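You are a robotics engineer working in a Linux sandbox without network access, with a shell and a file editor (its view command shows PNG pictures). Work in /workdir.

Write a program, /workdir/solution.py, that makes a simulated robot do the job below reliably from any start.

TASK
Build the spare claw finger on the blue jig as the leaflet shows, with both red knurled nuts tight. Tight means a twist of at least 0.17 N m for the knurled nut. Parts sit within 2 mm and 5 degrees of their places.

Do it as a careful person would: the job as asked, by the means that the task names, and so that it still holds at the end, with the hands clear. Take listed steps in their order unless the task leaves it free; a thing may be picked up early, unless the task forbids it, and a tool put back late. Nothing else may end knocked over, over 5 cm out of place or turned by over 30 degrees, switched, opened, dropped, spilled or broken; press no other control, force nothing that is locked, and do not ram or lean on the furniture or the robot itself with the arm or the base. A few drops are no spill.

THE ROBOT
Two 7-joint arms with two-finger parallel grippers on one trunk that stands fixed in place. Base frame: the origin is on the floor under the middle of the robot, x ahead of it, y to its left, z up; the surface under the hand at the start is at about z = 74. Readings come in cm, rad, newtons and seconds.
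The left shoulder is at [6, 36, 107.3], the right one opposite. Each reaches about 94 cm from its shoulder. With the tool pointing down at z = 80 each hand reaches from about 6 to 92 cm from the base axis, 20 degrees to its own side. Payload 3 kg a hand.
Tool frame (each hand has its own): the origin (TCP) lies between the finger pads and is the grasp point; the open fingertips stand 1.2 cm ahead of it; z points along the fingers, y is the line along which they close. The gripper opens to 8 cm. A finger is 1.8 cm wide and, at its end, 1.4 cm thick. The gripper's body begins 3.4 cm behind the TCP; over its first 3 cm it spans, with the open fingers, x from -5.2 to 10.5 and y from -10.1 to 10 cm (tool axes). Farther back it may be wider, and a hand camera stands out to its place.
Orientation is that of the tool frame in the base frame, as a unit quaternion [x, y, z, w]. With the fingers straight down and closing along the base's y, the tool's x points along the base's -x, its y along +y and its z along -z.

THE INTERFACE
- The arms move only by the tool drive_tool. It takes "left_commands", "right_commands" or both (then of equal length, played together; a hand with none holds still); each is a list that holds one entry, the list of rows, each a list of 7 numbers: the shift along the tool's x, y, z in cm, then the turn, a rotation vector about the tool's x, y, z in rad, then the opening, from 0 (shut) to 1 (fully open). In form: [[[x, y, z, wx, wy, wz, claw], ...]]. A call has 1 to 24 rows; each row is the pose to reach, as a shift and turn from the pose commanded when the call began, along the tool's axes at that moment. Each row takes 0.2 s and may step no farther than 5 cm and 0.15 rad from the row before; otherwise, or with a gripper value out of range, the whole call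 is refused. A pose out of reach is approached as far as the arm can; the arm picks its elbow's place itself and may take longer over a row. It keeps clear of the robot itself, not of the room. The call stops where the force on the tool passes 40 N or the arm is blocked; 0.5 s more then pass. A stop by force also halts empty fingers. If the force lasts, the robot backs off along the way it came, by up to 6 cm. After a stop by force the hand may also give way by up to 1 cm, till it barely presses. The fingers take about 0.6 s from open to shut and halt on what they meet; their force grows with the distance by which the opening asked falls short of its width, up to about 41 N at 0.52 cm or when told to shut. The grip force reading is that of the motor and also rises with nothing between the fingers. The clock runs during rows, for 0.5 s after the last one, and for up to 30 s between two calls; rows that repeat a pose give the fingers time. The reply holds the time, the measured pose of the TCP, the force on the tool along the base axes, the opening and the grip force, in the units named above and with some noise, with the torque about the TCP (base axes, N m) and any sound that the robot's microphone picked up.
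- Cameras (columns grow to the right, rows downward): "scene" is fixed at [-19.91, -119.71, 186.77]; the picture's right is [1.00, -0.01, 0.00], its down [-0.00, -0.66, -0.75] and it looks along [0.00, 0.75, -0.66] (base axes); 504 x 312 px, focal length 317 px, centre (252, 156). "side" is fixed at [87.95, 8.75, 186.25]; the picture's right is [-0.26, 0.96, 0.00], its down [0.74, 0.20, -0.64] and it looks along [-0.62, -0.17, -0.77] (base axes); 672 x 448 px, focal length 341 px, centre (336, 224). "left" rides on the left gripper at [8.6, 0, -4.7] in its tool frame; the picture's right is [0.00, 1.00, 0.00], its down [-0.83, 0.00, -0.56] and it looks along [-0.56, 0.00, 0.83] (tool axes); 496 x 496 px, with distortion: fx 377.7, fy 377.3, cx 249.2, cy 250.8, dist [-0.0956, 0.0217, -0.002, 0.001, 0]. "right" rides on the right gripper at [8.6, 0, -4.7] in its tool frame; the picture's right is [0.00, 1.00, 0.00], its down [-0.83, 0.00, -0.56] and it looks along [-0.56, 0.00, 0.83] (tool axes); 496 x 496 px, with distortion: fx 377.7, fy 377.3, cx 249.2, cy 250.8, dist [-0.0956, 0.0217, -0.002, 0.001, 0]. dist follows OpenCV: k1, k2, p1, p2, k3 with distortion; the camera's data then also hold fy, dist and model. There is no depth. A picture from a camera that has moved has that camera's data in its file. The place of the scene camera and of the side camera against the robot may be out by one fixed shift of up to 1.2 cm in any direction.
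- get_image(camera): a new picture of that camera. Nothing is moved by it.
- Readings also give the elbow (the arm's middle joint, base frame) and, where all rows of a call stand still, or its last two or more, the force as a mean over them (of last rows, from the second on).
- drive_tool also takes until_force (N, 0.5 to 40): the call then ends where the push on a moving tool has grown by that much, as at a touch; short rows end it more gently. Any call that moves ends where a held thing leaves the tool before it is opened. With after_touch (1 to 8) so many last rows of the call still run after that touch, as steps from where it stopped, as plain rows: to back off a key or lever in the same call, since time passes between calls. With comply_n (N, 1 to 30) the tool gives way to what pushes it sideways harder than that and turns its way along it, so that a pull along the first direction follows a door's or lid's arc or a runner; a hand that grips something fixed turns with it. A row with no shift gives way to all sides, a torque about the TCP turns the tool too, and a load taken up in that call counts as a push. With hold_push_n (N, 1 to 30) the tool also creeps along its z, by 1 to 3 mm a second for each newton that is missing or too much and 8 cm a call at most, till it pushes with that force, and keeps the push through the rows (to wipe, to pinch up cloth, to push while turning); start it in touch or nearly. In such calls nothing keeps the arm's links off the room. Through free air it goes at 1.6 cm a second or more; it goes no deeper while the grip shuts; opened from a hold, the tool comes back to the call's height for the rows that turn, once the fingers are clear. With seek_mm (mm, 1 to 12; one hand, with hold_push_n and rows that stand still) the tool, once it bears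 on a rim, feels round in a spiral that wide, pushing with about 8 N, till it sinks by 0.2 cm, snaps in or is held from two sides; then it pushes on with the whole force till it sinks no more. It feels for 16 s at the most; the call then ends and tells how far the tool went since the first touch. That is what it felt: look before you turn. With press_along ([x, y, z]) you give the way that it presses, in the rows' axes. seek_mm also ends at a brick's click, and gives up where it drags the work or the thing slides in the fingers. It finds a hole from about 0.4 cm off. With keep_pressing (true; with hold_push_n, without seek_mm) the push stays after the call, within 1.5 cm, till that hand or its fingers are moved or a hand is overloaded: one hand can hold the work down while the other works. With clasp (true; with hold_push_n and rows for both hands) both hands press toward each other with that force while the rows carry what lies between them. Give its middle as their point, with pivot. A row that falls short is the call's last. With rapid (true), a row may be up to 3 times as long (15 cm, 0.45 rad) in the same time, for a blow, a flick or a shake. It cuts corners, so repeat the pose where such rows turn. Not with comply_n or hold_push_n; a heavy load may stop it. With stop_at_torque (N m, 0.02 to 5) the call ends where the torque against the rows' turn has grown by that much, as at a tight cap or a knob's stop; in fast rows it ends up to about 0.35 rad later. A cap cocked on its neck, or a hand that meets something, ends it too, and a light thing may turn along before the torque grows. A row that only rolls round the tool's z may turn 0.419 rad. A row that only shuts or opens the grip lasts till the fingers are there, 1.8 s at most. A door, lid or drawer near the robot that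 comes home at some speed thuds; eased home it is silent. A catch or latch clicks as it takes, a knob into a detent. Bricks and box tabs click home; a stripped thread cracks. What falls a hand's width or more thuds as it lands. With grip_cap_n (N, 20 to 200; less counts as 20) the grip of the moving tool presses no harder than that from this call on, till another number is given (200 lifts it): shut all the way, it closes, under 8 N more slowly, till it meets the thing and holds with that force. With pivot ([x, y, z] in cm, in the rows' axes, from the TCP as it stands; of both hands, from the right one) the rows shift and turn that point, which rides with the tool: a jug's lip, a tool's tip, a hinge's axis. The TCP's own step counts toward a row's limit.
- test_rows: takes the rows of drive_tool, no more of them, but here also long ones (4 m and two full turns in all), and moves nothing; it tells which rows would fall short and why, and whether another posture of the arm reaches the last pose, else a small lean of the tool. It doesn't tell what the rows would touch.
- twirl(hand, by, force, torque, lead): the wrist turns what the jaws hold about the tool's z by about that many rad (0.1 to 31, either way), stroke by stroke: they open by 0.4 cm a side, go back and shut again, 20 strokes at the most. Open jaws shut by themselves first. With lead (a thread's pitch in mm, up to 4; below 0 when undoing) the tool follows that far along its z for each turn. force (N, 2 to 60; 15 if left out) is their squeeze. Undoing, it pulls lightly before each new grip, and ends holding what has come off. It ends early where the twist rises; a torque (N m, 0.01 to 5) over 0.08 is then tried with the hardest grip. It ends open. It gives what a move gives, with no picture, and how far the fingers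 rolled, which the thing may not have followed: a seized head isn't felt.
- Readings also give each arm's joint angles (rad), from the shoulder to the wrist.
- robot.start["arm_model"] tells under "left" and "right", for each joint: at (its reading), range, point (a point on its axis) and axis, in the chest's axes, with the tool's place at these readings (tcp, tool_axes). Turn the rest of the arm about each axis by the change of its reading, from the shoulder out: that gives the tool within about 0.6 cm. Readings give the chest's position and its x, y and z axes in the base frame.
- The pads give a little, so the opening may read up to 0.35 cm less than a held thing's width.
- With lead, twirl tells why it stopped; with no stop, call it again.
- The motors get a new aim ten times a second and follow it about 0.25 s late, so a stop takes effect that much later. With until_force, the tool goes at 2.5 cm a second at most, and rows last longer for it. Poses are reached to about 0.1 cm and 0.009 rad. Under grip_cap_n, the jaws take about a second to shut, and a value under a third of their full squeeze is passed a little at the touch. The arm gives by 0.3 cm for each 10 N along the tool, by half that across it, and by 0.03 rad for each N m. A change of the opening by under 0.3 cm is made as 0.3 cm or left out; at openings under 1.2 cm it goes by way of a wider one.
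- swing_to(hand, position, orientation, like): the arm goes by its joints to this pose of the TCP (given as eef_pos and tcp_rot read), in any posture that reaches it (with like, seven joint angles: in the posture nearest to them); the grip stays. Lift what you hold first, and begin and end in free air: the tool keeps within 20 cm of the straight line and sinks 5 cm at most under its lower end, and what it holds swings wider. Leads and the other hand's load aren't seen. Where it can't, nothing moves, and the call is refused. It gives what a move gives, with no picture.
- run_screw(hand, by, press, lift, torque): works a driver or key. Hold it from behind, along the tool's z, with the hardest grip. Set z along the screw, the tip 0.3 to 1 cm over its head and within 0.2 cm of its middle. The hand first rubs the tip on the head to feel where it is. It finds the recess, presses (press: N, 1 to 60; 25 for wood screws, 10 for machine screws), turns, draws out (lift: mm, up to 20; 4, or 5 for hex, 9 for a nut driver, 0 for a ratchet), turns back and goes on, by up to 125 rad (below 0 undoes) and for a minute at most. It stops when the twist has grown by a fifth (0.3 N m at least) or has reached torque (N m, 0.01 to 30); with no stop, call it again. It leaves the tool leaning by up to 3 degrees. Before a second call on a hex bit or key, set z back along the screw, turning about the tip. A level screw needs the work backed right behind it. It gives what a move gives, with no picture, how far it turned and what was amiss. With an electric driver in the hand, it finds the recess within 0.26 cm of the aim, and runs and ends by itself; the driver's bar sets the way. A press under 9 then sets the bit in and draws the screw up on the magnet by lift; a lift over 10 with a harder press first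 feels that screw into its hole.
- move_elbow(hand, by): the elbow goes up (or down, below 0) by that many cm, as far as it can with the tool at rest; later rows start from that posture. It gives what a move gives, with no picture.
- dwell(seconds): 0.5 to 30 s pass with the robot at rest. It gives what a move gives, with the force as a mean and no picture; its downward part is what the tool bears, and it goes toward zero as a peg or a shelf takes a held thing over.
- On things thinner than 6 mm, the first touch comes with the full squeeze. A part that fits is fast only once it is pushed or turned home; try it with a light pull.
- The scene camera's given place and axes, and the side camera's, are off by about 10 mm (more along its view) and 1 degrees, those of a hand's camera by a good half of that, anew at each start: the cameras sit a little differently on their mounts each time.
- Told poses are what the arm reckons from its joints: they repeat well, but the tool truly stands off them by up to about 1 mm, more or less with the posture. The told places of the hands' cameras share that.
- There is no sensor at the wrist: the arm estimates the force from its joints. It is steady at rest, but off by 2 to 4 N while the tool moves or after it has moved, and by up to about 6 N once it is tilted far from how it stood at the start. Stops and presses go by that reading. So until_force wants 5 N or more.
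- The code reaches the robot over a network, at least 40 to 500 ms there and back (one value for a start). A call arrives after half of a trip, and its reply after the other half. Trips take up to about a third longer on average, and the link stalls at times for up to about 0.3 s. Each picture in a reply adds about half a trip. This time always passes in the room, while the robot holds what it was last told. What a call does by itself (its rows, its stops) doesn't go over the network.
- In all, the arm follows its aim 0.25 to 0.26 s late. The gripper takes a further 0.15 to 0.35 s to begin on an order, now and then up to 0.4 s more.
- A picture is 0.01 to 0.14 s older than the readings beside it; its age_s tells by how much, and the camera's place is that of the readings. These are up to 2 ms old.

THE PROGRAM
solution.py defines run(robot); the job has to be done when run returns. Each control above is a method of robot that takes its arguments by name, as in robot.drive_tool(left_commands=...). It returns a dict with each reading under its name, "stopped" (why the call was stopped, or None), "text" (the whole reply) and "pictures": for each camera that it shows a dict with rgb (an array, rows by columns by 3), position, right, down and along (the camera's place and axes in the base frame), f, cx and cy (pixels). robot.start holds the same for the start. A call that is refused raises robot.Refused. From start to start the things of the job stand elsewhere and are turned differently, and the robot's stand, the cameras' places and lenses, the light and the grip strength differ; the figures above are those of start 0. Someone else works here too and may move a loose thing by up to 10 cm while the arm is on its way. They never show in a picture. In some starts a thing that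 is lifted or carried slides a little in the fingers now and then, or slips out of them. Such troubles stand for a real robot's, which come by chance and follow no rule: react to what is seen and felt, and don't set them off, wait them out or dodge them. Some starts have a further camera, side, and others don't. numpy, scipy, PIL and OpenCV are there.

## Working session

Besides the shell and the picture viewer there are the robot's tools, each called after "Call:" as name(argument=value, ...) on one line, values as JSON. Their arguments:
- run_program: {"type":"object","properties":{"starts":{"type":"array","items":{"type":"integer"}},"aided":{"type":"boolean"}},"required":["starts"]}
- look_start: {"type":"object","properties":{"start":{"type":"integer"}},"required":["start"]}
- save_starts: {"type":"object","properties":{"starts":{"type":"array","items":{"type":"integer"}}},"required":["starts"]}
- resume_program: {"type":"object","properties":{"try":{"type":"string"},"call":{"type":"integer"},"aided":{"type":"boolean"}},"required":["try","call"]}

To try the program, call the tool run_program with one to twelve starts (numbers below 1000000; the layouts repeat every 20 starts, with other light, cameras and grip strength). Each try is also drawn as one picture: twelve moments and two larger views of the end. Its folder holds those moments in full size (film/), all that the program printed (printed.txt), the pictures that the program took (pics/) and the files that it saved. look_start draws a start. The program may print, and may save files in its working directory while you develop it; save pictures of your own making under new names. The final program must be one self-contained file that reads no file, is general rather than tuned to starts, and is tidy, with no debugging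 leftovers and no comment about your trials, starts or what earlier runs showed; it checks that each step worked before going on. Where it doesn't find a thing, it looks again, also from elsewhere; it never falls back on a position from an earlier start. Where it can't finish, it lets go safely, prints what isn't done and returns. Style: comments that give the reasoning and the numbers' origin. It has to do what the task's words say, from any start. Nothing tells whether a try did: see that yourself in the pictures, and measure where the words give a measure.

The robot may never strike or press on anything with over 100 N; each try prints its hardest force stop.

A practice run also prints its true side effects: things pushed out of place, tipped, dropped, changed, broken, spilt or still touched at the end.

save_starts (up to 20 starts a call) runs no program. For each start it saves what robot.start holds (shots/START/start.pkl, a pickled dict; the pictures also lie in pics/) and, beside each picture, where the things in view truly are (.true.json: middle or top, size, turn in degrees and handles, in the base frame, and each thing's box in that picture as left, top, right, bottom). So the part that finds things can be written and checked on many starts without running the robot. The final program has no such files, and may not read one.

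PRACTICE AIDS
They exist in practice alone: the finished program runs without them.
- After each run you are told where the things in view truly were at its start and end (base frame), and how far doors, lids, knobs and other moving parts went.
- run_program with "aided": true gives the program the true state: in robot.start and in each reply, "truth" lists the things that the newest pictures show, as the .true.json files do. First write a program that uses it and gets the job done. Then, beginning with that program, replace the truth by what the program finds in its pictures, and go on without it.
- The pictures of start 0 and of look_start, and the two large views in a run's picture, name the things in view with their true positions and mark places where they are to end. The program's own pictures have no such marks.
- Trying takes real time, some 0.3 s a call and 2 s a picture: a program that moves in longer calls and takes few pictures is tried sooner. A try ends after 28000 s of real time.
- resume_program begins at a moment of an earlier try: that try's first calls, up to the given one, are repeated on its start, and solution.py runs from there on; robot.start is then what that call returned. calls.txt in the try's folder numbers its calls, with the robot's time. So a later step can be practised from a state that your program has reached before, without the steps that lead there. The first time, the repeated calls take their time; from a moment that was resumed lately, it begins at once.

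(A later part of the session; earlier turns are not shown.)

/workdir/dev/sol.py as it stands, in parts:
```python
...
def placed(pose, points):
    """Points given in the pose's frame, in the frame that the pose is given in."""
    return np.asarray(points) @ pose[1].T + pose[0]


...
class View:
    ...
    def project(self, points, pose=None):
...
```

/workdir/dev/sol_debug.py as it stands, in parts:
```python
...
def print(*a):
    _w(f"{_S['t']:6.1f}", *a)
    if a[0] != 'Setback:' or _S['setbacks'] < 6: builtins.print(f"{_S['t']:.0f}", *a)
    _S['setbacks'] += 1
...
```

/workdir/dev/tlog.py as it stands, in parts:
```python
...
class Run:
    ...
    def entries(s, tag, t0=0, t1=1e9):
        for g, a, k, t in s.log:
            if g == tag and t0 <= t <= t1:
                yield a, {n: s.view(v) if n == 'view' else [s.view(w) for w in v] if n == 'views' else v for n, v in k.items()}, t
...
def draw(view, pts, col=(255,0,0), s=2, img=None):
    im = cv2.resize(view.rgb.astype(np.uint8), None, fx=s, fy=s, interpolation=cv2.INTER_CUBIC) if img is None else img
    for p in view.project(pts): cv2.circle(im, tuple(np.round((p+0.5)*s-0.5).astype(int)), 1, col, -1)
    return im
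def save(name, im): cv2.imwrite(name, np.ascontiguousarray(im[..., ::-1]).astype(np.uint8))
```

```bash
cd /workdir/runs; sed -n 54,90p 010_start16/solution.py | cut -c1-220; cut -c1-230 010_start16/printed.txt | tail -40; echo; sed -n 52,80p 013_start16/solution.py | cut -c1-220; cut -c1-230 013_start16/printed.txt
```

```text
    def tw(**kw):
        r=robot.twirl(hand='right',**kw);R.read(r);R.show('twirl %s'%kw);print('STOP:',r['stopped']);R.look('nut','hex');print(R.last['right_joint angles']);return r
    for i in range(3):
        r=tw(by=31.0,force=15,torque=0.25,lead=1.0)
        if r['stopped']: break
    r=tw(by=3.0,force=15,torque=0.25,lead=1.0)
    # own check of the torque
    R.grip(0,'grip')
    rows=[[0,0,0,0,0,0.01*(i+1),0] for i in range(20)]
    R.read(robot.drive_tool(right_commands=[rows],stop_at_torque=0.25));R.show('tq');R.look('nut')
    R.read(robot.dwell(seconds=0.5));R.show('dw')
    R.grip(.45,'open');R.read(robot.dwell(seconds=0.5));R.show('dw')
    R.move(R.p+[0,0,6])
    x,y=43.5,-16.9;S=J+[.8,-7.6,0]
    R.move([x,y,86],DOWN,g=.45);R.fine([x,y,80],DOWN);R.fine([x,y,76.75],DOWN,'at');R.look('nut')
    R.grip(0,'grip');R.move([x,y,85]);R.move(S+[0,0,85],DOWN);R.fine(S+[0.1,0.05,82.1],DOWN,'hover');R.look('nut')
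    R.move(R.p-[0,0,1.2],step=.1,until_force=6,tag='down');R.look('nut')
    for i in range(5):
        r=tw(by=31.0,force=15,torque=0.25,lead=1.0)
        if r['stopped']: break
    R.move(R.p+[0,0,8],g=.45)
    save()
     TRUE knurled nut [43.5, -16.9, 75.8] -19.0 0
[-1.499, -1.288, 1.951, 1.55, 1.262, 1.208, 1.639]
 583.8 r twirl {'by': 31.0, 'force': 15, 'torque': 0.25, 'lead': 1.0} p=[54.53 12.76 81.48] rot=[ 0.002 -0.004 -1.431] F=[-1.1 -0.8  1.7] M=[-0.01, -0.23, 0.19] w=3.51 gf=0.2  ['fingers rolled: 15.708', 'strokes: 6']
STOP: None
     TRUE knurled nut [54.5, 12.7, 79.9] 148.0 0
     TRUE knurled nut [43.5, -16.9, 75.8] -19.0 0
[-1.497, -1.288, 1.95, 1.546, 1.257, 1.211, 1.639]
 609.3 r twirl {'by': 3.0, 'force': 15, 'torque': 0.25, 'lead': 1.0} p=[54.54 12.71 81.53] rot=[-0.006 -0.002 -1.287] F=[ 0.1 -0.6  1. ] M=[0.0, -0.06, 0.3] w=3.48 gf=0.1  ['fingers rolled: 3.002', 'strokes: 3']
STOP: None
     TRUE hex bolt [54.2, -0.6, 78.0] -90.0 1
     TRUE knurled nut [54.5, 12.7, 79.9] 147.0 0
     TRUE knurled nut [43.5, -16.9, 75.8] -19.0 0
[-1.508, -1.274, 1.963, 1.543, 1.236, 1.208, 1.503]
 610.6 r grip p=[54.54 12.71 81.53] rot=[-0.006 -0.002 -1.287] F=[-0.1 -0.7  1. ] M=[0.02, -0.04, 0.31] w=2.17 gf=33.8  
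 617.6 r tq p=[54.53 12.78 81.55] rot=[-0.002 -0.002 -1.485] F=[-0.6 -1.1  1.9] M=[0.0, -0.09, 0.43] w=2.17 gf=34.0  
     TRUE knurled nut [54.5, 12.7, 79.9] 145.0 0
     TRUE knurled nut [43.5, -16.9, 75.8] -19.0 0
 618.8 r dw p=[54.53 12.77 81.55] rot=[-0.002 -0.002 -1.487] F=[-0.8 -1.4  1.9] M=[-0.03, -0.08, 0.36] w=2.17 gf=33.8  
 619.8 r open p=[54.53 12.77 81.55] rot=[-0.002 -0.002 -1.496] F=[-0.5 -1.   1.8] M=[0.04, -0.13, 0.26] w=3.57 gf=0.0  
 620.8 r dw p=[54.53 12.77 81.55] rot=[-0.002 -0.002 -1.496] F=[-0.4 -1.   1.8] M=[0.04, -0.12, 0.25] w=3.57 gf=0.1  
 631.0 r at p=[ 43.5  -16.99  76.71] rot=[0.008 0.002 0.006] F=[-0.2 -0.9  1.7] M=[-0.06, 0.03, 0.16] w=3.57 gf=0.1  
     TRUE knurled nut [43.5, -16.9, 75.8] -19.0 0
 632.3 r grip p=[ 43.5  -16.99  76.71] rot=[0.008 0.002 0.006] F=[-0.3 -0.9  1.8] M=[-0.06, 0.02, 0.16] w=2.2 gf=33.4  
 635.8 r hover p=[54.37 -0.55 82.1 ] rot=[-0.002  0.     0.002] F=[-1. -1.  2.] M=[0.04, -0.28, 0.26] w=2.2 gf=33.6  
     TRUE knurled nut [54.4, -0.5, 81.3] -19.0 1
 639.0 r down p=[54.41 -0.59 81.33] rot=[-0.002  0.     0.002] F=[-0.7 -0.9  2.5] M=[-0.03, 0.01, 0.19] w=2.2 gf=34.1  ['stopped in row 13 (right hand): TOUCH']
     TRUE knurled nut [54.4, -0.6, 80.5] -19.0 1
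 700.4 r twirl {'by': 31.0, 'force': 15, 'torque': 0.25, 'lead': 1.0} p=[54.23 -0.47 81.18] rot=[ 0.014 -0.    -1.761] F=[-2.2 -0.8  2.6] M=[0.02, -0.39, 0.16] w=3.54 gf=0.1  ['fingers rolled: 17.453', 'strokes: 7']
STOP: None
     TRUE knurled nut [54.3, -0.6, 80.2] 107.0 0
[-1.431, -1.168, 1.939, 1.932, 1.297, 1.098, 1.677]
 761.7 r twirl {'by': 31.0, 'force': 15, 'torque': 0.25, 'lead': 1.0} p=[54.31 -0.62 81.  ] rot=[ 0.009 -0.002 -1.761] F=[-0.9 -0.2  1.7] M=[-0.07, -0.25, 0.23] w=3.54 gf=0.1  ['fingers rolled: 15.708', 'strokes: 6']
STOP: None
     TRUE knurled nut [54.3, -0.6, 80.0] -37.0 0
[-1.436, -1.169, 1.943, 1.93, 1.295, 1.098, 1.677]
 809.0 r twirl {'by': 31.0, 'force': 15, 'torque': 0.25, 'lead': 1.0} p=[54.3  -0.63 81.  ] rot=[ 0.002 -0.008  0.559] F=[ 0.4 -0.2  0. ] M=[-0.06, -0.01, 0.3] w=3.51 gf=0.1  ['fingers rolled: 6.999', 'strokes: 5', 'stopped: the t
STOP: the twist at the wrist rose to the torque asked for
     TRUE knurled nut [54.5, 12.7, 79.9] 146.0 0
     TRUE knurled nut [54.3, -0.6, 79.9] -64.0 0
[-1.531, -0.986, 2.093, 1.946, 1.115, 0.932, -0.588]

    R.g=0.44
    J=np.array([53.5,7,0])
    S,z=J+[.8,-7.6,0],81.3
    Y=Rz(1.5)@DOWN
    R.move(S+[0,0,88],Y,g=.45);R.fine(S+[0,0,83],Y);R.fine(S+[0,0,z],Y,'at')
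    R.grip(0,'grip')
    R.move(R.p-[0,0,1.4],step=.1,until_force=12,tag='push12')
    R.move(R.p-[0,0,.8],step=.1,until_force=12,tag='push12')
    R.grip(.45,'open');R.fine(S+[0,0,80.7],Y,'at')
    for th in (.15,.2,.25,.3,.35,.4):
        R.grip(0)
        rows=[[0,0,0,0,0,0.05*(i+1),0] for i in range(8)]
        R.read(robot.drive_tool(right_commands=[rows],stop_at_torque=th));R.show('tq %s'%th)
    R.grip(.45,'open');R.look('nut')
    for k in range(2):
        r=robot.twirl(hand='right',by=3,force=60,torque=0.25,lead=1.0);R.read(r);R.show('twirl');R.look('nut')
    save()
 819.5 r at p=[54.38 -0.57 81.23] rot=[-0.002  0.004  1.496] F=[-0.7 -0.6  1.4] M=[-0.06, -0.17, 0.26] w=3.51 gf=0.1  
 820.7 r grip p=[54.35 -0.59 81.32] rot=[0.004 0.002 1.496] F=[-1.1 -0.5  2. ] M=[-0.06, -0.08, 0.14] w=2.17 gf=33.9  
 822.6 r push12 p=[54.34 -0.59 81.32] rot=[0.004 0.002 1.496] F=[-0.6 -0.8  2.2] M=[-0.07, -0.1, 0.15] w=2.17 gf=34.1  ['stopped in row 6 (right hand): TOUCH']
 824.4 r push12 p=[54.34 -0.59 81.32] rot=[0.004 0.002 1.496] F=[-0.1 -0.6  1.8] M=[-0.06, -0.12, 0.17] w=2.17 gf=33.9  ['stopped in row 6 (right hand): TOUCH']
 825.5 r open p=[54.34 -0.59 81.31] rot=[0.004 0.002 1.496] F=[ 0.  -0.5  1.7] M=[-0.04, -0.07, 0.05] w=3.57 gf=0.0  
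 828.6 r at p=[54.31 -0.63 80.68] rot=[-0.004  0.004  1.499] F=[ 0.5 -0.3  1.8] M=[-0.15, 0.03, 0.26] w=3.57 gf=0.0  
 832.7 r tq 0.15 p=[54.32 -0.63 80.72] rot=[-0.002  0.006  1.148] F=[-0.7  0.2  3.3] M=[-0.01, -0.3, 0.0] w=2.2 gf=34.1  ['stopped in row 8 (right hand): the torque grew by the amount asked; the commanded pose is now the measured 
 834.6 r tq 0.2 p=[54.32 -0.63 80.73] rot=[-0.004  0.006  1.084] F=[0.  0.1 1.6] M=[-0.05, -0.1, 0.12] w=2.2 gf=34.1  ['stopped in row 3 (right hand): the torque grew by the amount asked; the commanded pose is now the measured one
 836.4 r tq 0.25 p=[54.33 -0.63 80.73] rot=[-0.004  0.006  1.052] F=[-0.7  0.3  1.8] M=[-0.11, -0.21, 0.07] w=2.2 gf=33.5  ['stopped in row 3 (right hand): the torque grew by the amount asked; the commanded pose is now the measure
 838.3 r tq 0.3 p=[54.33 -0.62 80.73] rot=[-0.002  0.004  0.985] F=[-0.2  1.4  2.5] M=[-0.28, -0.1, 0.2] w=2.2 gf=33.6  ['stopped in row 3 (right hand): the torque grew by the amount asked; the commanded pose is now the measured o
 841.2 r tq 0.35 p=[54.3  -0.64 80.73] rot=[-0.002  0.006  0.599] F=[ 0.  -1.1  1.2] M=[0.04, -0.11, 0.32] w=2.2 gf=34.0  
 845.0 r tq 0.4 p=[54.28 -0.63 80.76] rot=[0.    0.004 0.198] F=[ 0.2 -0.4  1. ] M=[-0.03, 0.0, 0.54] w=2.2 gf=34.2  
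 846.2 r open p=[54.28 -0.63 80.76] rot=[0.    0.004 0.188] F=[ 0.2 -0.4  0.9] M=[-0.01, -0.05, 0.41] w=3.6 gf=0.1  
     TRUE knurled nut [54.3, -0.6, 79.9] -68.0 0
 874.7 r twirl p=[54.32 -0.63 80.74] rot=[ 0.     0.006 -0.04 ] F=[-1.4 -0.5  1.3] M=[-0.13, -0.13, 0.04] w=3.51 gf=0.0  ['fingers rolled: 2.286', 'strokes: 4', 'stopped: the twist at the wrist rose to the torque asked for']
     TRUE knurled nut [54.3, -0.6, 79.9] -68.0 0
 889.7 r twirl p=[54.32 -0.63 80.75] rot=[ 0.     0.004 -0.464] F=[ 0.5 -1.1  1. ] M=[-0.07, -0.14, 0.24] w=3.51 gf=0.1  ['fingers rolled: 0.332', 'strokes: 2', 'stopped: the twist at the wrist rose to the torque asked for']
     TRUE knurled nut [54.3, -0.6, 79.9] -63.0 0
```

```bash
cd /workdir/runs; grep -h "~~" 023_*/log.txt | sort | uniq -c | head; grep "!!" 023_*/log.txt | cut -c5-190 | sed 's#/log.txt##' | head -20; echo; grep -h "release" 023_*/log.txt | awk '$3>0.06 && $4<4.4' | head; echo "bolt touches"; for s in 40 41 42 43 44 45 47 50 52 55 59; do echo -n "$s: "; awk '/inspect: /{k=$3; if(k=="bolt"){n=split($0,a,"TRUE"); printf "\n   (%s %s) ", $1, a[2]}} /touch:/{ if(k=="bolt"){ s=$0; sub(/.*touch: /,"",s); sub(/\] \[.*/,"]",s); printf "%s ", s}}' 023_start$s/log.txt | grep "\] *$\|^$" | grep -v ") *$" | cut -c1-170; done
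```

```text
start44:  78.9    !! ['stopped in row 4 (right hand): the held thing left the tool; the commanded pose is now the measured one']
start44: 819.3    !! ['stopped in row 4 (left hand): the held thing left the tool; the commanded pose is now the measured one']
start55: 212.9    !! ['stopped in row 16 (right hand): the held thing left the tool; the commanded pose is now the measured one']
start59: 458.3    !! ['stopped in row 4 (left hand): the held thing left the tool; the commanded pose is now the measured one']

bolt touches
40: 
   (83.9  [-0.14  0.03  0.03] y85 t0) [ 0.06 -0.01  0.27] [-0.08  0.07  0.02] 
   (136.5  [-0.04  0.    0.07] y-40 t0) [0.03 0.04 0.34] [-0.03 -0.02 -0.01] 
41: 
   (101.8  [-0.07 -0.03 -0.03] y32 t0) [ 0.01  0.01 -0.01] 
   (152.2  [-0.07 -0.05 -0.05] y141 t0) [0.04 0.04 0.27] [-0.03  0.01 -0.  ] 
42: 
   (87.4  [0.09 0.04 0.04] y-132 t0) [0.02 0.01 0.32] [0.01 0.01 0.31] 
   (100.5  [ 0.08  0.03 -0.02] y-126 t0) [0.03 0.02 0.3 ] [-0.01 -0.    0.28] 
   (113.5  [ 0.11  0.03 -0.03] y-121 t0) [0.02 0.01 0.28] 
   (165.0  [0.1  0.06 0.02] y-90 t0) [0.03 0.02 0.02] 
   (207.4  [0.11 0.01 0.05] y-21 t1) [-0.02  0.03  0.24] [ 0.    0.03 -0.04] 
43: 
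   (148.7  [ 0.03 -0.02  0.05] y-31 t0) [ 0.02  0.03 -0.02] 
   (247.3  [-0.04  0.03  0.01] y-70 t0) [0.04 0.01 0.29] [ 0.02 -0.01  0.27] 
   (261.5  [-0.02  0.01  0.01] y-69 t0) [0.06 0.03 0.5 ] [-0.02  0.04  0.54] 
   (273.8  [-0.   -0.03  0.21] y-67 t3) [-0.04  0.06  0.48] 
   (316.9  [-0.   -0.05 -0.04] y-16 t0) [0.01 0.04 0.26] [-0.03  0.02 -0.02] 
44: 
   (215.0  [-0.06  0.04 -0.02] y-149 t0) [0.   0.01 0.27] [-0.02  0.01  0.22] 
   (228.8  [-0.06 -0.04  0.29] y-152 t1) [ 0.01 -0.03  0.25] [0.01 0.02 0.22] 
   (241.8  [-0.07  0.03  0.21] y-149 t1) [ 0.02 -0.03  0.22] 
   (288.8  [-0.09  0.01  0.1 ] y-144 t1) [0.06 0.03 0.37] [-0.11  0.02  0.35] 
   (302.8  [-0.05 -0.03  0.15] y-150 t3) [-0.03 -0.01  0.12] 
   (406.6  [-0.06 -0.03 -0.05] y32 t0) [-0.03  0.02 -0.03] 
45: 
   (94.8  [-0.03  0.01 -0.04] y-79 t0) [-0.    0.04  0.29] [-0.   -0.03  0.23] 
   (109.4  [-0.03 -0.03 -0.05] y-78 t1) [-0.   -0.03  0.26] [0.02 0.01 0.28] 
   (123.9  [-0.03  0.01 -0.  ] y-91 t1) [-0.02  0.05  0.24] 
   (180.1  [ 0.01 -0.02 -0.04] y-78 t0) [-0.02 -0.04  0.56] [-0.01  0.    0.28] 
   (621.5  [ 0.01 -0.05 -0.05] y-71 t0) [ 0.04 -0.01  0.31] [ 0.   -0.04  0.22] 
   (637.1  [-0.03 -0.   -0.03] y-76 t1) [ 0.03 -0.01  0.53] [-0.03 -0.02  0.41] 
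   (651.4  [ 0.05 -0.02  0.21] y-88 t2) [-0.01  0.01  0.48] 
   (711.2  [ 0.03 -0.06 -0.04] y-90 t0) [0.02 0.01 0.26] [-0.   -0.05 -0.07] 
47: 
   (87.0  [-0.02  0.05  0.08] y-89 t0) [ 0.01 -0.01  0.01] 
   (135.8  [ 0.02 -0.02  0.03] y24 t0) [-0.02 -0.03  0.26] [-0.02  0.01  0.  ] 
50: 
   (83.7  [-0.02 -0.1  -0.03] y175 t0) [-0.01  0.07  0.27] [0.02 0.02 0.3 ] 
   (97.2  [-0.02 -0.09  0.02] y174 t1) [0.01 0.04 0.29] [ 0.04 -0.    0.33] 
   (110.4  [-0.01 -0.1  -0.07] y176 t2) [0.03 0.05 0.28] 
   (160.0  [-0.07 -0.09 -0.03] y168 t0) [-0.03  0.07  0.31] [0.04 0.02 0.33] 
   (175.4  [-0.06 -0.1   0.03] y169 t1) [0.03 0.07 0.3 ] [-0.04  0.01  0.33] 
   (188.3  [ 0.02 -0.08 -0.01] y149 t1) [-0.05  0.11 -0.04] 
   (230.3  [ 0.02 -0.04 -0.06] y-74 t0) [0.03 0.01 0.35] [ 0.06 -0.1   0.35] 
   (243.1  [ 0.06 -0.07 -0.01] y-75 t0) [-0.05  0.11  0.25] [-0.02  0.03 -0.04] 
52: 
   (79.1  [ 0.11 -0.07 -0.03] y152 t1) [-0.03  0.04  0.01] 
   (119.4  [0.11 0.   0.01] y-79 t0) [0.03 0.05 0.27] [ 0.    0.04 -0.02] 
55: 
   (124.3  [-0.04 -0.09 -0.02] y38 t0) [0.01 0.   0.3 ] [-0.04  0.02  0.2 ] 
   (141.4  [-0.03 -0.07 -0.06] y28 t0) [-0.04 -0.01  0.23] [0.   0.01 0.19] 
   (157.0  [-0.07 -0.06 -0.06] y31 t1) [-0.    0.03 -0.04] 
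   (742.8  [ 0.06  0.07 -0.01] y33 t1) [-0.04  0.04  0.18] 
59: 
   (87.8  [-0.01 -0.01  0.04] y-43 t0) [ 0.03 -0.01  0.24] [ 0.04 -0.01 -0.04] 
   (141.5  [0.04 0.02 0.02] y-92 t0) [-0.03  0.01 -0.04] 
```

```bash
cd /workdir/runs; sed -n '1,/ 4[0-9][0-9]\.[0-9] == /p' 023_start44/log.txt | grep -v "survey" | cut -c1-185 | head -62
```

```text
   0.0 == call 0 done []
   5.7 == call 5 done []
  18.3 == call 17 done []
  35.5 == call 31 done []
  64.0 locate: bolt 0.54 [ 52.16 -16.62  77.1 ] z[-0. -0.  1.] x25 | TRUE [-0.06  0.02 -0.  ] y12 t0
  64.0 grip: build it in 1.90 [ 52.16 -16.62  78.6 ] z[ 0.  0. -1.] x3 
  67.0 last look: 0.61 [-0.01 -0.    0.  ] 
  71.4 at grip: 0.05 [0.03 0.02 0.04] 
  77.2 inspect: bolt [0.35 0.36 0.36] [-0.03  0.    1.53] [ 0.  0. -0.] [0. 0. 0.] | TRUE [-0.05 -0.04 -0.04] y-16 t0
  77.2 jig: [-0.01 -0.01] -0.04 False 
  78.9    !! ['stopped in row 4 (right hand): the held thing left the tool; the commanded pose is now the measured one']
  78.9 Setback: the right hand did not get where it was sent
  78.9 == call 63 done []
  94.1 jig: [ 0.03 -0.01] 0.20 False 
  98.6 == call 76 done []
 131.1 locate: bolt 0.61 [59.56 -2.63 75.47] z[ 0.63 -0.78  0.01] x38 | TRUE [-0.06 -0.07 -0.07] y-142 t93
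 131.1 grip: pass it over 1.50 [59.11 -2.08 76.36] z[ 0.01 -0.01 -1.  ] x129 
 142.0 last look: 0.54 [-0.01 -0.01  0.03] 
 146.4 at grip: 0.05 [-0.02 -0.03 -0.02] 
 156.2 inspect: bolt [0.14 0.2  0.24] [-0.69  0.    0.84] [-0.01  0.   -0.2 ] [ 0.   11.71 -0.  ] | TRUE [0.04 0.05 0.14] y-21 t49
 164.7 hand over: 0.04 1.71 45.08 [0.   0.71 0.71] 
 176.1 inspect: bolt [0.36 0.36 0.38] [-0.01 -0.    1.7 ] [-0.  0. -0.] [-0. -0.  0.] | TRUE [ 0.21 -0.02  0.14] y-120 t4
 180.6 put down: [   0. -180.] [-0.04 -0.07  0.12] 
 183.2 == call 126 done []
 199.5 locate: bolt 0.48 [46.66 -0.05 76.  ] z[ 0. -0.  1.] x27 | TRUE [-0.06  0.05  0.  ] y-121 t0
 199.5 grip: build it in 1.90 [46.66 -0.05 77.5 ] z[-0.  0. -1.] x6 
 204.8 last look: 0.54 [-0.01  0.   -0.  ] 
 209.0 at grip: 0.04 [ 0.02 -0.   -0.03] 
 215.0 inspect: bolt [0.33 0.39 0.39] [-0.    0.    1.47] [ 0.    0.   -0.31] [-0.  0.  0.] | TRUE [-0.06  0.04 -0.02] y-149 t0
 215.0 jig: [-0.02  0.01] -0.08 False 
 220.9 touch: [0.   0.01 0.27] [-0.1  0.5  1.6] 
 227.8 touch: [-0.02  0.01  0.22] [ 2.  -0.9  0.4] 
 228.8 inspect: bolt [0.37 0.39 0.42] [-0.    0.    1.16] [-0. -0. -0.] [ 0. -0. -0.] | TRUE [-0.06 -0.04  0.29] y-152 t1
 228.8 jig: [-0.    0.02] -0.07 False 
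 234.1 touch: [ 0.01 -0.03  0.25] [1.  0.7 0.2] 
 240.8 touch: [0.01 0.02 0.22] [ 1.3 -0.2  0.3] 
 241.8 inspect: bolt [0.35 0.38 0.4 ] [-0.    0.    1.16] [-0.  0.  0.] [ 0. -0. -0.] | TRUE [-0.07  0.03  0.21] y-149 t1
 241.8 jig: [ 0.01 -0.  ] -0.04 False 
 248.3 touch: [ 0.02 -0.03  0.22] [1.4 0.2 0. ] 
   XX refused drive_tool row 18 steps farther than a row can; nothing moved
 248.3 Setback: row 18 steps farther than a row can; nothing moved
 248.3 == call 171 done []
 253.6 inspect: bolt [0.45 0.48 0.49] [-0.    0.    1.16] [-0.  -0.   0.2] [-0. -0.  0.] | TRUE [-0.09  0.03  0.25] y-128 t0
 258.6 put down: [  0. 180.] [0.03 0.03 0.03] 
 270.2 locate: bolt 0.49 [46.58  0.01 76.  ] z[-0. -0.  1.] x17 | TRUE [-0.08 -0.01  0.  ] y-128 t0
 270.2 grip: build it in 1.90 [46.58  0.01 77.5 ] z[ 0.  0. -1.] x5 
 278.7 last look: 0.55 [-0. -0. -0.] 
 283.1 at grip: 0.08 [ 0.02  0.04 -0.06] 
 288.8 inspect: bolt [0.33 0.33 0.35] [-0.04  0.    1.45] [-0.  0.  0.] [-0.  0.  0.] | TRUE [-0.09  0.01  0.1 ] y-144 t1
 288.8 jig: [-0.01 -0.01] -0.04 False 
 295.0 touch: [0.06 0.03 0.37] [ 2.3 -0.2  1.1] 
 301.8 touch: [-0.11  0.02  0.35] [ 2.7  0.6 -0.6] 
 302.8 inspect: bolt [0.35 0.35 0.36] [-0.04  0.    1.45] [0. 0. 0.] [-0. -0.  0.] | TRUE [-0.05 -0.03  0.15] y-150 t3
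 302.8 jig: [-0.03  0.02] -0.00 False 
 307.6 touch: [-0.03 -0.01  0.12] [ 0.8  0.3 -0.2] 
 315.5 jig: [ 0.03 -0.  ] 0.00 False 
 315.5 sits: bolt 0.62 [ 0.01  0.03 -0.11] 0.34 | TRUE [-0.04  0.04 -0.  ] y-150 t0
 315.5 == call 220 done [0]
 327.0 locate: bolt 0.52 [ 44.27 -16.95  74.47] z[-0.99 -0.13 -0.03] x-89 | TRUE [-0.27 -0.05 -0.07] y-82 t94
 327.0 grip: pass it over 1.90 [ 44.59 -16.91  75.38] z[ 0.03  0.   -1.  ] x8 
 330.5 last look: 0.47 [ 0.    0.01 -0.02] 
 336.3 at grip: 0.06 [ 0.01 -0.03  0.05] 
```

```bash
cd /workdir/dev; cat > t1.py <<'EOF'
from tlog import *
ims=[]
for s in (40,41,42,43,44,45,47,50,52,55,59):
    r = Run(f'023_start{s}')
    E = [(a,k,t) for a,k,t in r.entries('inspect', 0, 330) if a[0]=='bolt' and abs(k['held'][1][2,2])>0.99 and k['view'].side=='right']
    for a,k,t in E[:1]+E[-1:]:
        v = k['view']; c = v.project(placed(v.tool, placed(k['held'], (0,0,-1.4)))).round().astype(int)
        im = cv2.resize(v.rgb[c[1]-40:c[1]+45, c[0]-42:c[0]+43], None, fx=2.8, fy=2.8, interpolation=cv2.INTER_CUBIC)
        cv2.putText(im, f'{s} {t:.0f}', (2,14), 0, 0.5, (255,255,255), 1); ims.append(im)
ims += [ims[0]*0]*(24-len(ims))
save('a.png', np.clip(np.vstack([np.hstack(ims[i:i+6]) for i in range(0,24,6)]),0,255))
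EOF
python3 t1.py
```

```text
(no output)
```

View /workdir/dev/a.png

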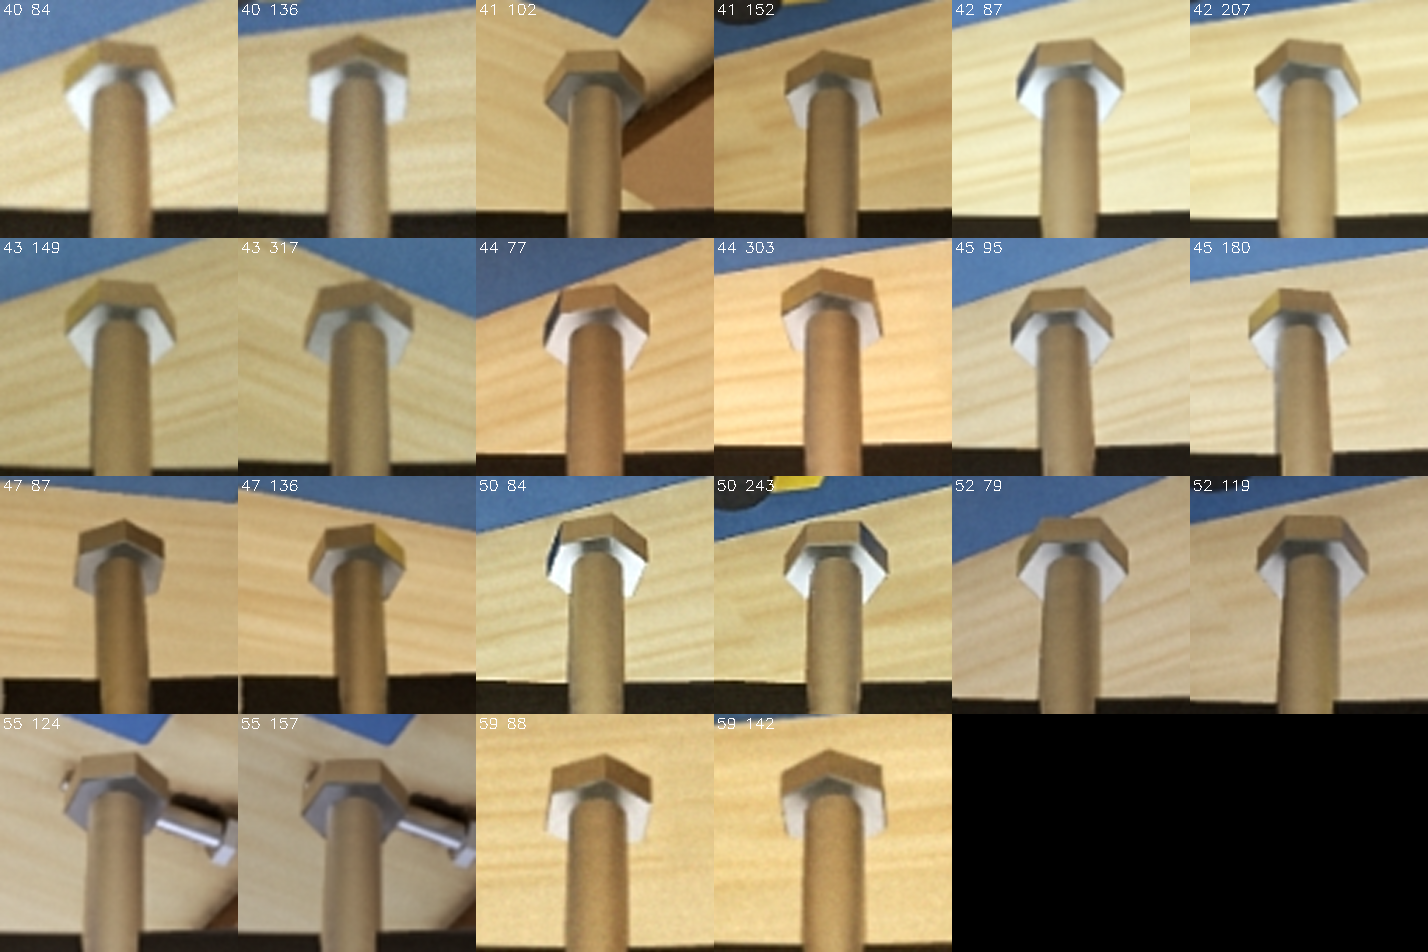

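```bash
cd /workdir/dev; cat > t1.py <<'EOF'
from tlog import *
ims=[]
for s in (43,44,45,51,55):
    r = Run(f'023_start{s}')
    seen=[]
    for a,k,t in r.entries('locate'):
        if a[0]!='bolt': continue
        T=[x for x in k['views'][-1].truth if x['name']=='hex bolt']
        if not T: continue
        T=min(T,key=lambda x:np.linalg.norm(x['centre']-a[2][0]))
        if T['tilt']<30 or any(np.linalg.norm(np.array(T['centre'])-c)<0.3 for c in seen): continue
        seen.append(np.array(T['centre']))
        print(s, t, round(a[1],2), a[2][0], a[2][1][:,2], T['centre']-a[2][0], T['yaw'], T['tilt'])
        row=[]
        for v in (k['views']*3)[:3]:
            c = v.project(a[2][0]).round().astype(int)
            im = draw(v, placed(a[2], [(0,0,-2),(0,0,1.95)]), s=1)
            im = cv2.copyMakeBorder(im, 70,70,70,70,0)[c[1]:c[1]+140, c[0]:c[0]+140]
            row.append(cv2.resize(im, None, fx=1.7, fy=1.7, interpolation=cv2.INTER_CUBIC))
        im=np.hstack(row); cv2.putText(im, f'{s} {t:.0f}', (2,14), 0, 0.5, (255,255,255), 1); ims.append(im)
ims=ims[:12]; ims += [ims[0]*0]*(len(ims)%2)
save('a.png', np.clip(np.vstack([np.hstack(ims[i:i+2]) for i in range(0,len(ims),2)]),0,255))
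EOF
python3 t1.py
```

```text
43 66.8 0.64 [ 67.01 -25.72  74.49] [ 0.97 -0.22 -0.05] [ 0.09 -0.08 -0.09] 165.0 94
43 174.9 0.64 [ 66.93 -16.83  74.43] [ 1.   -0.01 -0.08] [ 0.07 -0.07 -0.03] -91.0 94
44 131.1 0.61 [59.56 -2.63 75.47] [ 0.63 -0.78  0.01] [-0.06 -0.07 -0.07] -142.0 93
44 327.0 0.52 [ 44.27 -16.95  74.47] [-0.99 -0.13 -0.03] [-0.27 -0.05 -0.07] -82.0 94
45 220.1 0.6 [61.2   3.58 74.52] [ 0.38  0.92 -0.11] [ 0.    0.02 -0.12] -23.0 94
45 343.1 0.6 [41.38 14.91 74.44] [-0.99 -0.03 -0.1 ] [-0.08 -0.01 -0.04] 90.0 94
51 131.9 0.63 [67.94 -5.84 74.96] [-0.15  0.98  0.16] [-0.14  0.24 -0.06] -82.0 77
51 226.7 0.56 [51.45  5.05 74.43] [-0.99  0.02 -0.14] [-0.15 -0.05 -0.03] 179.0 94
51 319.4 0.57 [51.14 -7.18 74.49] [ 0.06  1.   -0.06] [-0.04  0.08 -0.09] 176.0 94
51 426.2 0.5 [52.11  6.63 74.46] [-0.98 -0.19 -0.02] [-0.21 -0.03 -0.06] -167.0 93
55 190.8 0.64 [51.97 -5.4  74.43] [-0.08  0.99 -0.08] [-0.07  0.1  -0.03] -86.0 94
55 653.8 0.65 [46.63  1.11 74.42] [-0.8   0.6  -0.08] [-0.13  0.09 -0.02] -123.0 93
```

View /workdir/dev/a.png

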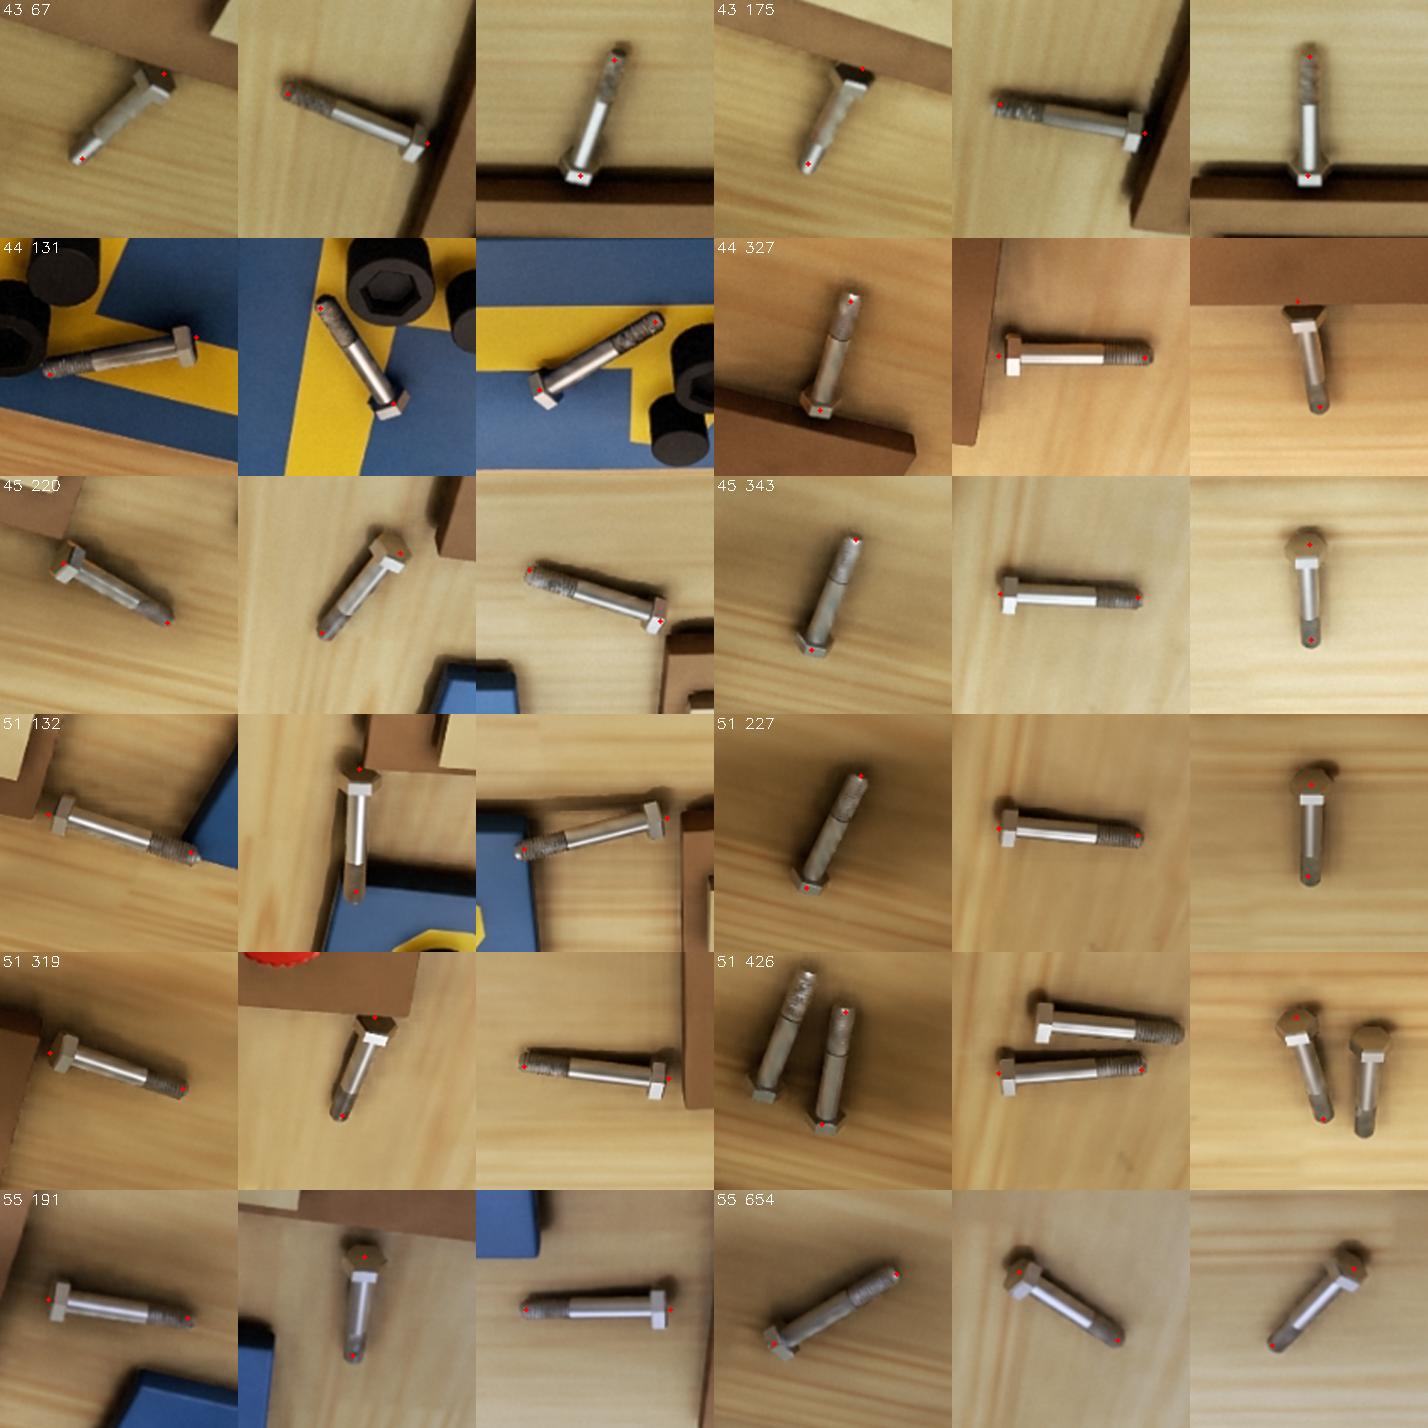

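```bash
cd /workdir/runs; grep -v "last look\|at grip\|== call" 023_start51/log.txt | sed -E 's/(nut|roller|bushing|spacer) \[[^]]*\] //g' | cut -c1-165 | head -48
```

```text
   ?? right hand would fall short: row 4, 5, 6, 7, 8, 9, 10, 11, 12, 13, 14, 15, 16, 17, 18, 19, 20 (row 4: joint 4 at its end (1 is at 
   ?? right hand would fall short: row 4, 5, 6, 7, 8, 9, 10, 11, 12, 13, 14, 15, 16, 17, 18, 19, 20 (row 4: joint 4 at its end (1 is at 
   ?? right hand would fall short: row 1, 2, 3, 4, 5, 6, 7, 8, 9, 10, 11, 12, 13, 14, 15, 16, 17, 18, 19, 20 (row 1: joint 4 at its end 
   ?? right hand would fall short: row 1, 2, 3, 4, 5, 6, 7, 8 (row 1: the arm is stretched; short by 2.7 cm and 0.0 rad; another posture
   ?? right hand would fall short: row 1, 2, 3, 4, 5, 6, 7, 8, 9, 10, 11, 12, 13, 14, 15, 16, 17, 18, 19, 20 (row 1: joint 4 at its end 
   ?? right hand would fall short: row 1, 2, 3, 4, 5, 6, 7, 8, 9, 10, 11, 12, 13, 14, 15, 16, 17, 18, 19, 20 (row 1: joint 4 at its end 
   ?? right hand would fall short: row 1, 2, 3, 4, 5, 6, 7, 8, 9, 10, 11, 12, 13, 14, 15, 16, 17, 18, 19, 20 (row 1: joint 4 at its end 
   ?? right hand would fall short: row 1, 2, 3, 4, 5, 6 (row 1: the arm is stretched; short by 2.7 cm and 0.0 rad; another posture of th
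   ?? right hand would fall short: row 1, 2, 3, 4, 5, 6, 7, 8, 9, 10, 11, 12, 13, 14, 15, 16, 17, 18, 19, 20 (row 1: joint 4 at its end 
   ?? right hand would fall short: row 1, 2, 3, 4, 5, 6, 7, 8, 9, 10, 11, 12, 13, 14, 15, 16, 17, 18, 19, 20 (row 1: joint 4 at its end 
   ?? right hand would fall short: row 1, 2, 3, 4, 5, 6, 7, 8, 9, 10, 11, 12, 13, 14, 15, 16, 17, 18, 19, 20 (row 1: joint 4 at its end 
   ?? right hand would fall short: row 1, 2, 3, 4, 5, 6, 7, 8 (row 1: the arm is stretched; short by 2.7 cm and 0.0 rad; another posture
   ?? right hand would fall short: row 1, 2, 3, 4, 5, 6, 7, 8, 9, 10, 11, 12, 13, 14, 15, 16, 17, 18, 19, 20 (row 1: joint 4 at its end 
   ?? right hand would fall short: row 1, 2, 3, 4, 5, 6, 7, 8, 9, 10, 11, 12, 13, 14, 15, 16, 17, 18, 19, 20 (row 1: joint 4 at its end 
   ?? right hand would fall short: row 1, 2, 3, 4, 5, 6, 7, 8, 9, 10, 11, 12, 13, 14, 15, 16, 17, 18, 19, 20 (row 1: joint 4 at its end 
   ?? right hand would fall short: row 1, 2, 3, 4, 5 (row 1: the arm is stretched; short by 2.7 cm and 0.0 rad; another posture of the a
   ?? right hand would fall short: row 2, 3, 4, 5, 6, 7, 8, 9, 10, 11, 12, 13, 14, 15, 16, 17, 18, 19, 20 (row 2: joint 4 at its end (1 
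   ?? right hand would fall short: row 2, 3, 4, 5, 6, 7, 8, 9, 10, 11, 12, 13, 14, 15, 16, 17, 18, 19, 20 (row 2: joint 4 at its end (1 
   ?? right hand would fall short: row 1, 2, 3, 4, 5, 6, 7, 8, 9, 10, 11, 12, 13, 14, 15, 16, 17, 18, 19, 20 (row 1: joint 4 at its end 
   ?? right hand would fall short: row 1, 2, 3, 4, 5 (row 1: the arm is stretched; short by 2.7 cm and 0.0 rad; another posture of the a
   ?? right hand would fall short: row 1, 2, 3, 4, 5, 6, 7, 8, 9, 10, 11, 12, 13, 14, 15, 16, 17, 18, 19, 20 (row 1: joint 4 at its end 
   ?? right hand would fall short: row 1, 2, 3, 4, 5, 6, 7, 8, 9, 10, 11, 12, 13, 14, 15, 16, 17, 18, 19, 20 (row 1: joint 4 at its end 
   ?? right hand would fall short: row 1, 2, 3, 4, 5, 6, 7, 8, 9, 10, 11, 12, 13, 14, 15, 16, 17, 18, 19, 20 (row 1: joint 4 at its end 
   ?? right hand would fall short: row 1, 2, 3, 4, 5, 6 (row 1: the arm is stretched; short by 2.7 cm and 0.0 rad; another posture of th
   ?? right hand would fall short: row 8, 9, 10, 11, 12, 13, 14, 15, 16, 17, 18, 19, 20 (row 8: joint 4 at its end (1 is at the shoulder
   ?? right hand would fall short: row 8, 9, 10, 11, 12, 13, 14, 15, 16, 17, 18, 19, 20 (row 8: joint 4 at its end (1 is at the shoulder
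   ?? right hand would fall short: row 1, 2, 3, 4, 5, 6, 7, 8, 9, 10, 11, 12, 13, 14, 15, 16, 17, 18, 19, 20 (row 1: joint 4 at its end 
   ?? right hand would fall short: row 1, 2, 3, 4, 5, 6, 7, 8, 9, 10, 11, 12, 13 (row 1: the arm is stretched; short by 2.7 cm and 0.0 r
   ?? right hand would fall short: row 1, 3, 4, 5, 6, 7, 8, 9, 10, 11, 12, 13, 14, 15, 16, 17, 18, 19, 20 (row 1: joint 4 at its end (1 
   ?? right hand would fall short: row 1, 3, 4, 5, 6, 7, 8, 9, 10, 11, 12, 13, 14, 15, 16, 17, 18, 19, 20 (row 1: joint 4 at its end (1 
   ?? right hand would fall short: row 1, 2, 3, 4, 5, 6, 7, 8, 9, 10, 11, 12, 13, 14, 15, 16, 17, 18, 19, 20 (row 1: joint 4 at its end 
   ?? right hand would fall short: row 1, 2, 3, 4, 5, 6 (row 1: the arm is stretched; short by 2.7 cm and 0.0 rad; another posture of th
   ?? right hand would fall short: row 3, 4, 5, 6, 7, 8, 9, 10, 11, 12, 13, 14, 15, 16, 17, 18, 19, 20 (row 3: joint 4 at its end (1 is 
   ?? right hand would fall short: row 3, 4, 5, 6, 7, 8, 9, 10, 11, 12, 13, 14, 15, 16, 17, 18, 19, 20 (row 3: joint 4 at its end (1 is 
   ?? right hand would fall short: row 1, 2, 3, 4, 5, 6, 7, 8, 9, 10, 11, 12, 13, 14, 15, 16, 17, 18, 19, 20 (row 1: joint 4 at its end 
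   ?? right hand would fall short: row 1, 2, 3, 4, 5, 6 (row 1: the arm is stretched; short by 2.7 cm and 0.0 rad; another posture of th
   ?? right hand would fall short: row 1, 2, 3, 4, 5, 6, 7, 8, 9, 10, 11, 12, 13, 14, 15, 16, 17, 18, 19, 20 (row 1: joint 4 at its end 
   ?? right hand would fall short: row 1, 2, 3, 4, 5, 6, 7, 8, 9, 10, 11, 12, 13, 14, 15, 16, 17, 18, 19, 20 (row 1: joint 4 at its end 
   ?? right hand would fall short: row 1, 2, 3, 4, 5, 6, 7, 8, 9, 10, 11, 12, 13, 14, 15, 16, 17, 18, 19, 20 (row 1: joint 4 at its end 
   ?? right hand would fall short: row 1, 2, 3, 4, 5 (row 1: the arm is stretched; short by 2.7 cm and 0.0 rad; another posture of the a
   ?? right hand would fall short: row 1, 2, 3, 4, 5, 6, 7, 8, 9, 10, 11, 12, 13, 14, 15, 16, 17, 18, 19, 20 (row 1: joint 4 at its end 
   ?? right hand would fall short: row 1, 2, 3, 4, 5, 6, 7, 8, 9, 10, 11, 12, 13, 14, 15, 16, 17, 18, 19, 20 (row 1: joint 4 at its end 
   ?? right hand would fall short: row 1, 2, 3, 4, 5, 6, 7, 8, 9, 10, 11, 12, 13, 14, 15, 16, 17, 18, 19, 20 (row 1: joint 4 at its end 
   ?? right hand would fall short: row 1, 2, 3, 4, 5 (row 1: the arm is stretched; short by 2.7 cm and 0.0 rad; another posture of the a
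   ?? right hand would fall short: row 1, 2, 3, 4, 5, 6, 7, 8, 9, 10, 11, 12, 13, 14, 15, 16, 17, 18, 19, 20 (row 1: joint 4 at its end 
   ?? right hand would fall short: row 1, 2, 3, 4, 5, 6, 7, 8, 9, 10, 11, 12, 13, 14, 15, 16, 17, 18, 19, 20 (row 1: joint 4 at its end 
   ?? right hand would fall short: row 1, 2, 3, 4, 5, 6, 7, 8, 9, 10, 11, 12, 13, 14, 15, 16, 17, 18, 19, 20 (row 1: joint 4 at its end 
   ?? right hand would fall short: row 1, 2, 3, 4 (row 1: the arm is stretched; short by 2.7 cm and 0.0 rad; another posture of the arm 
```

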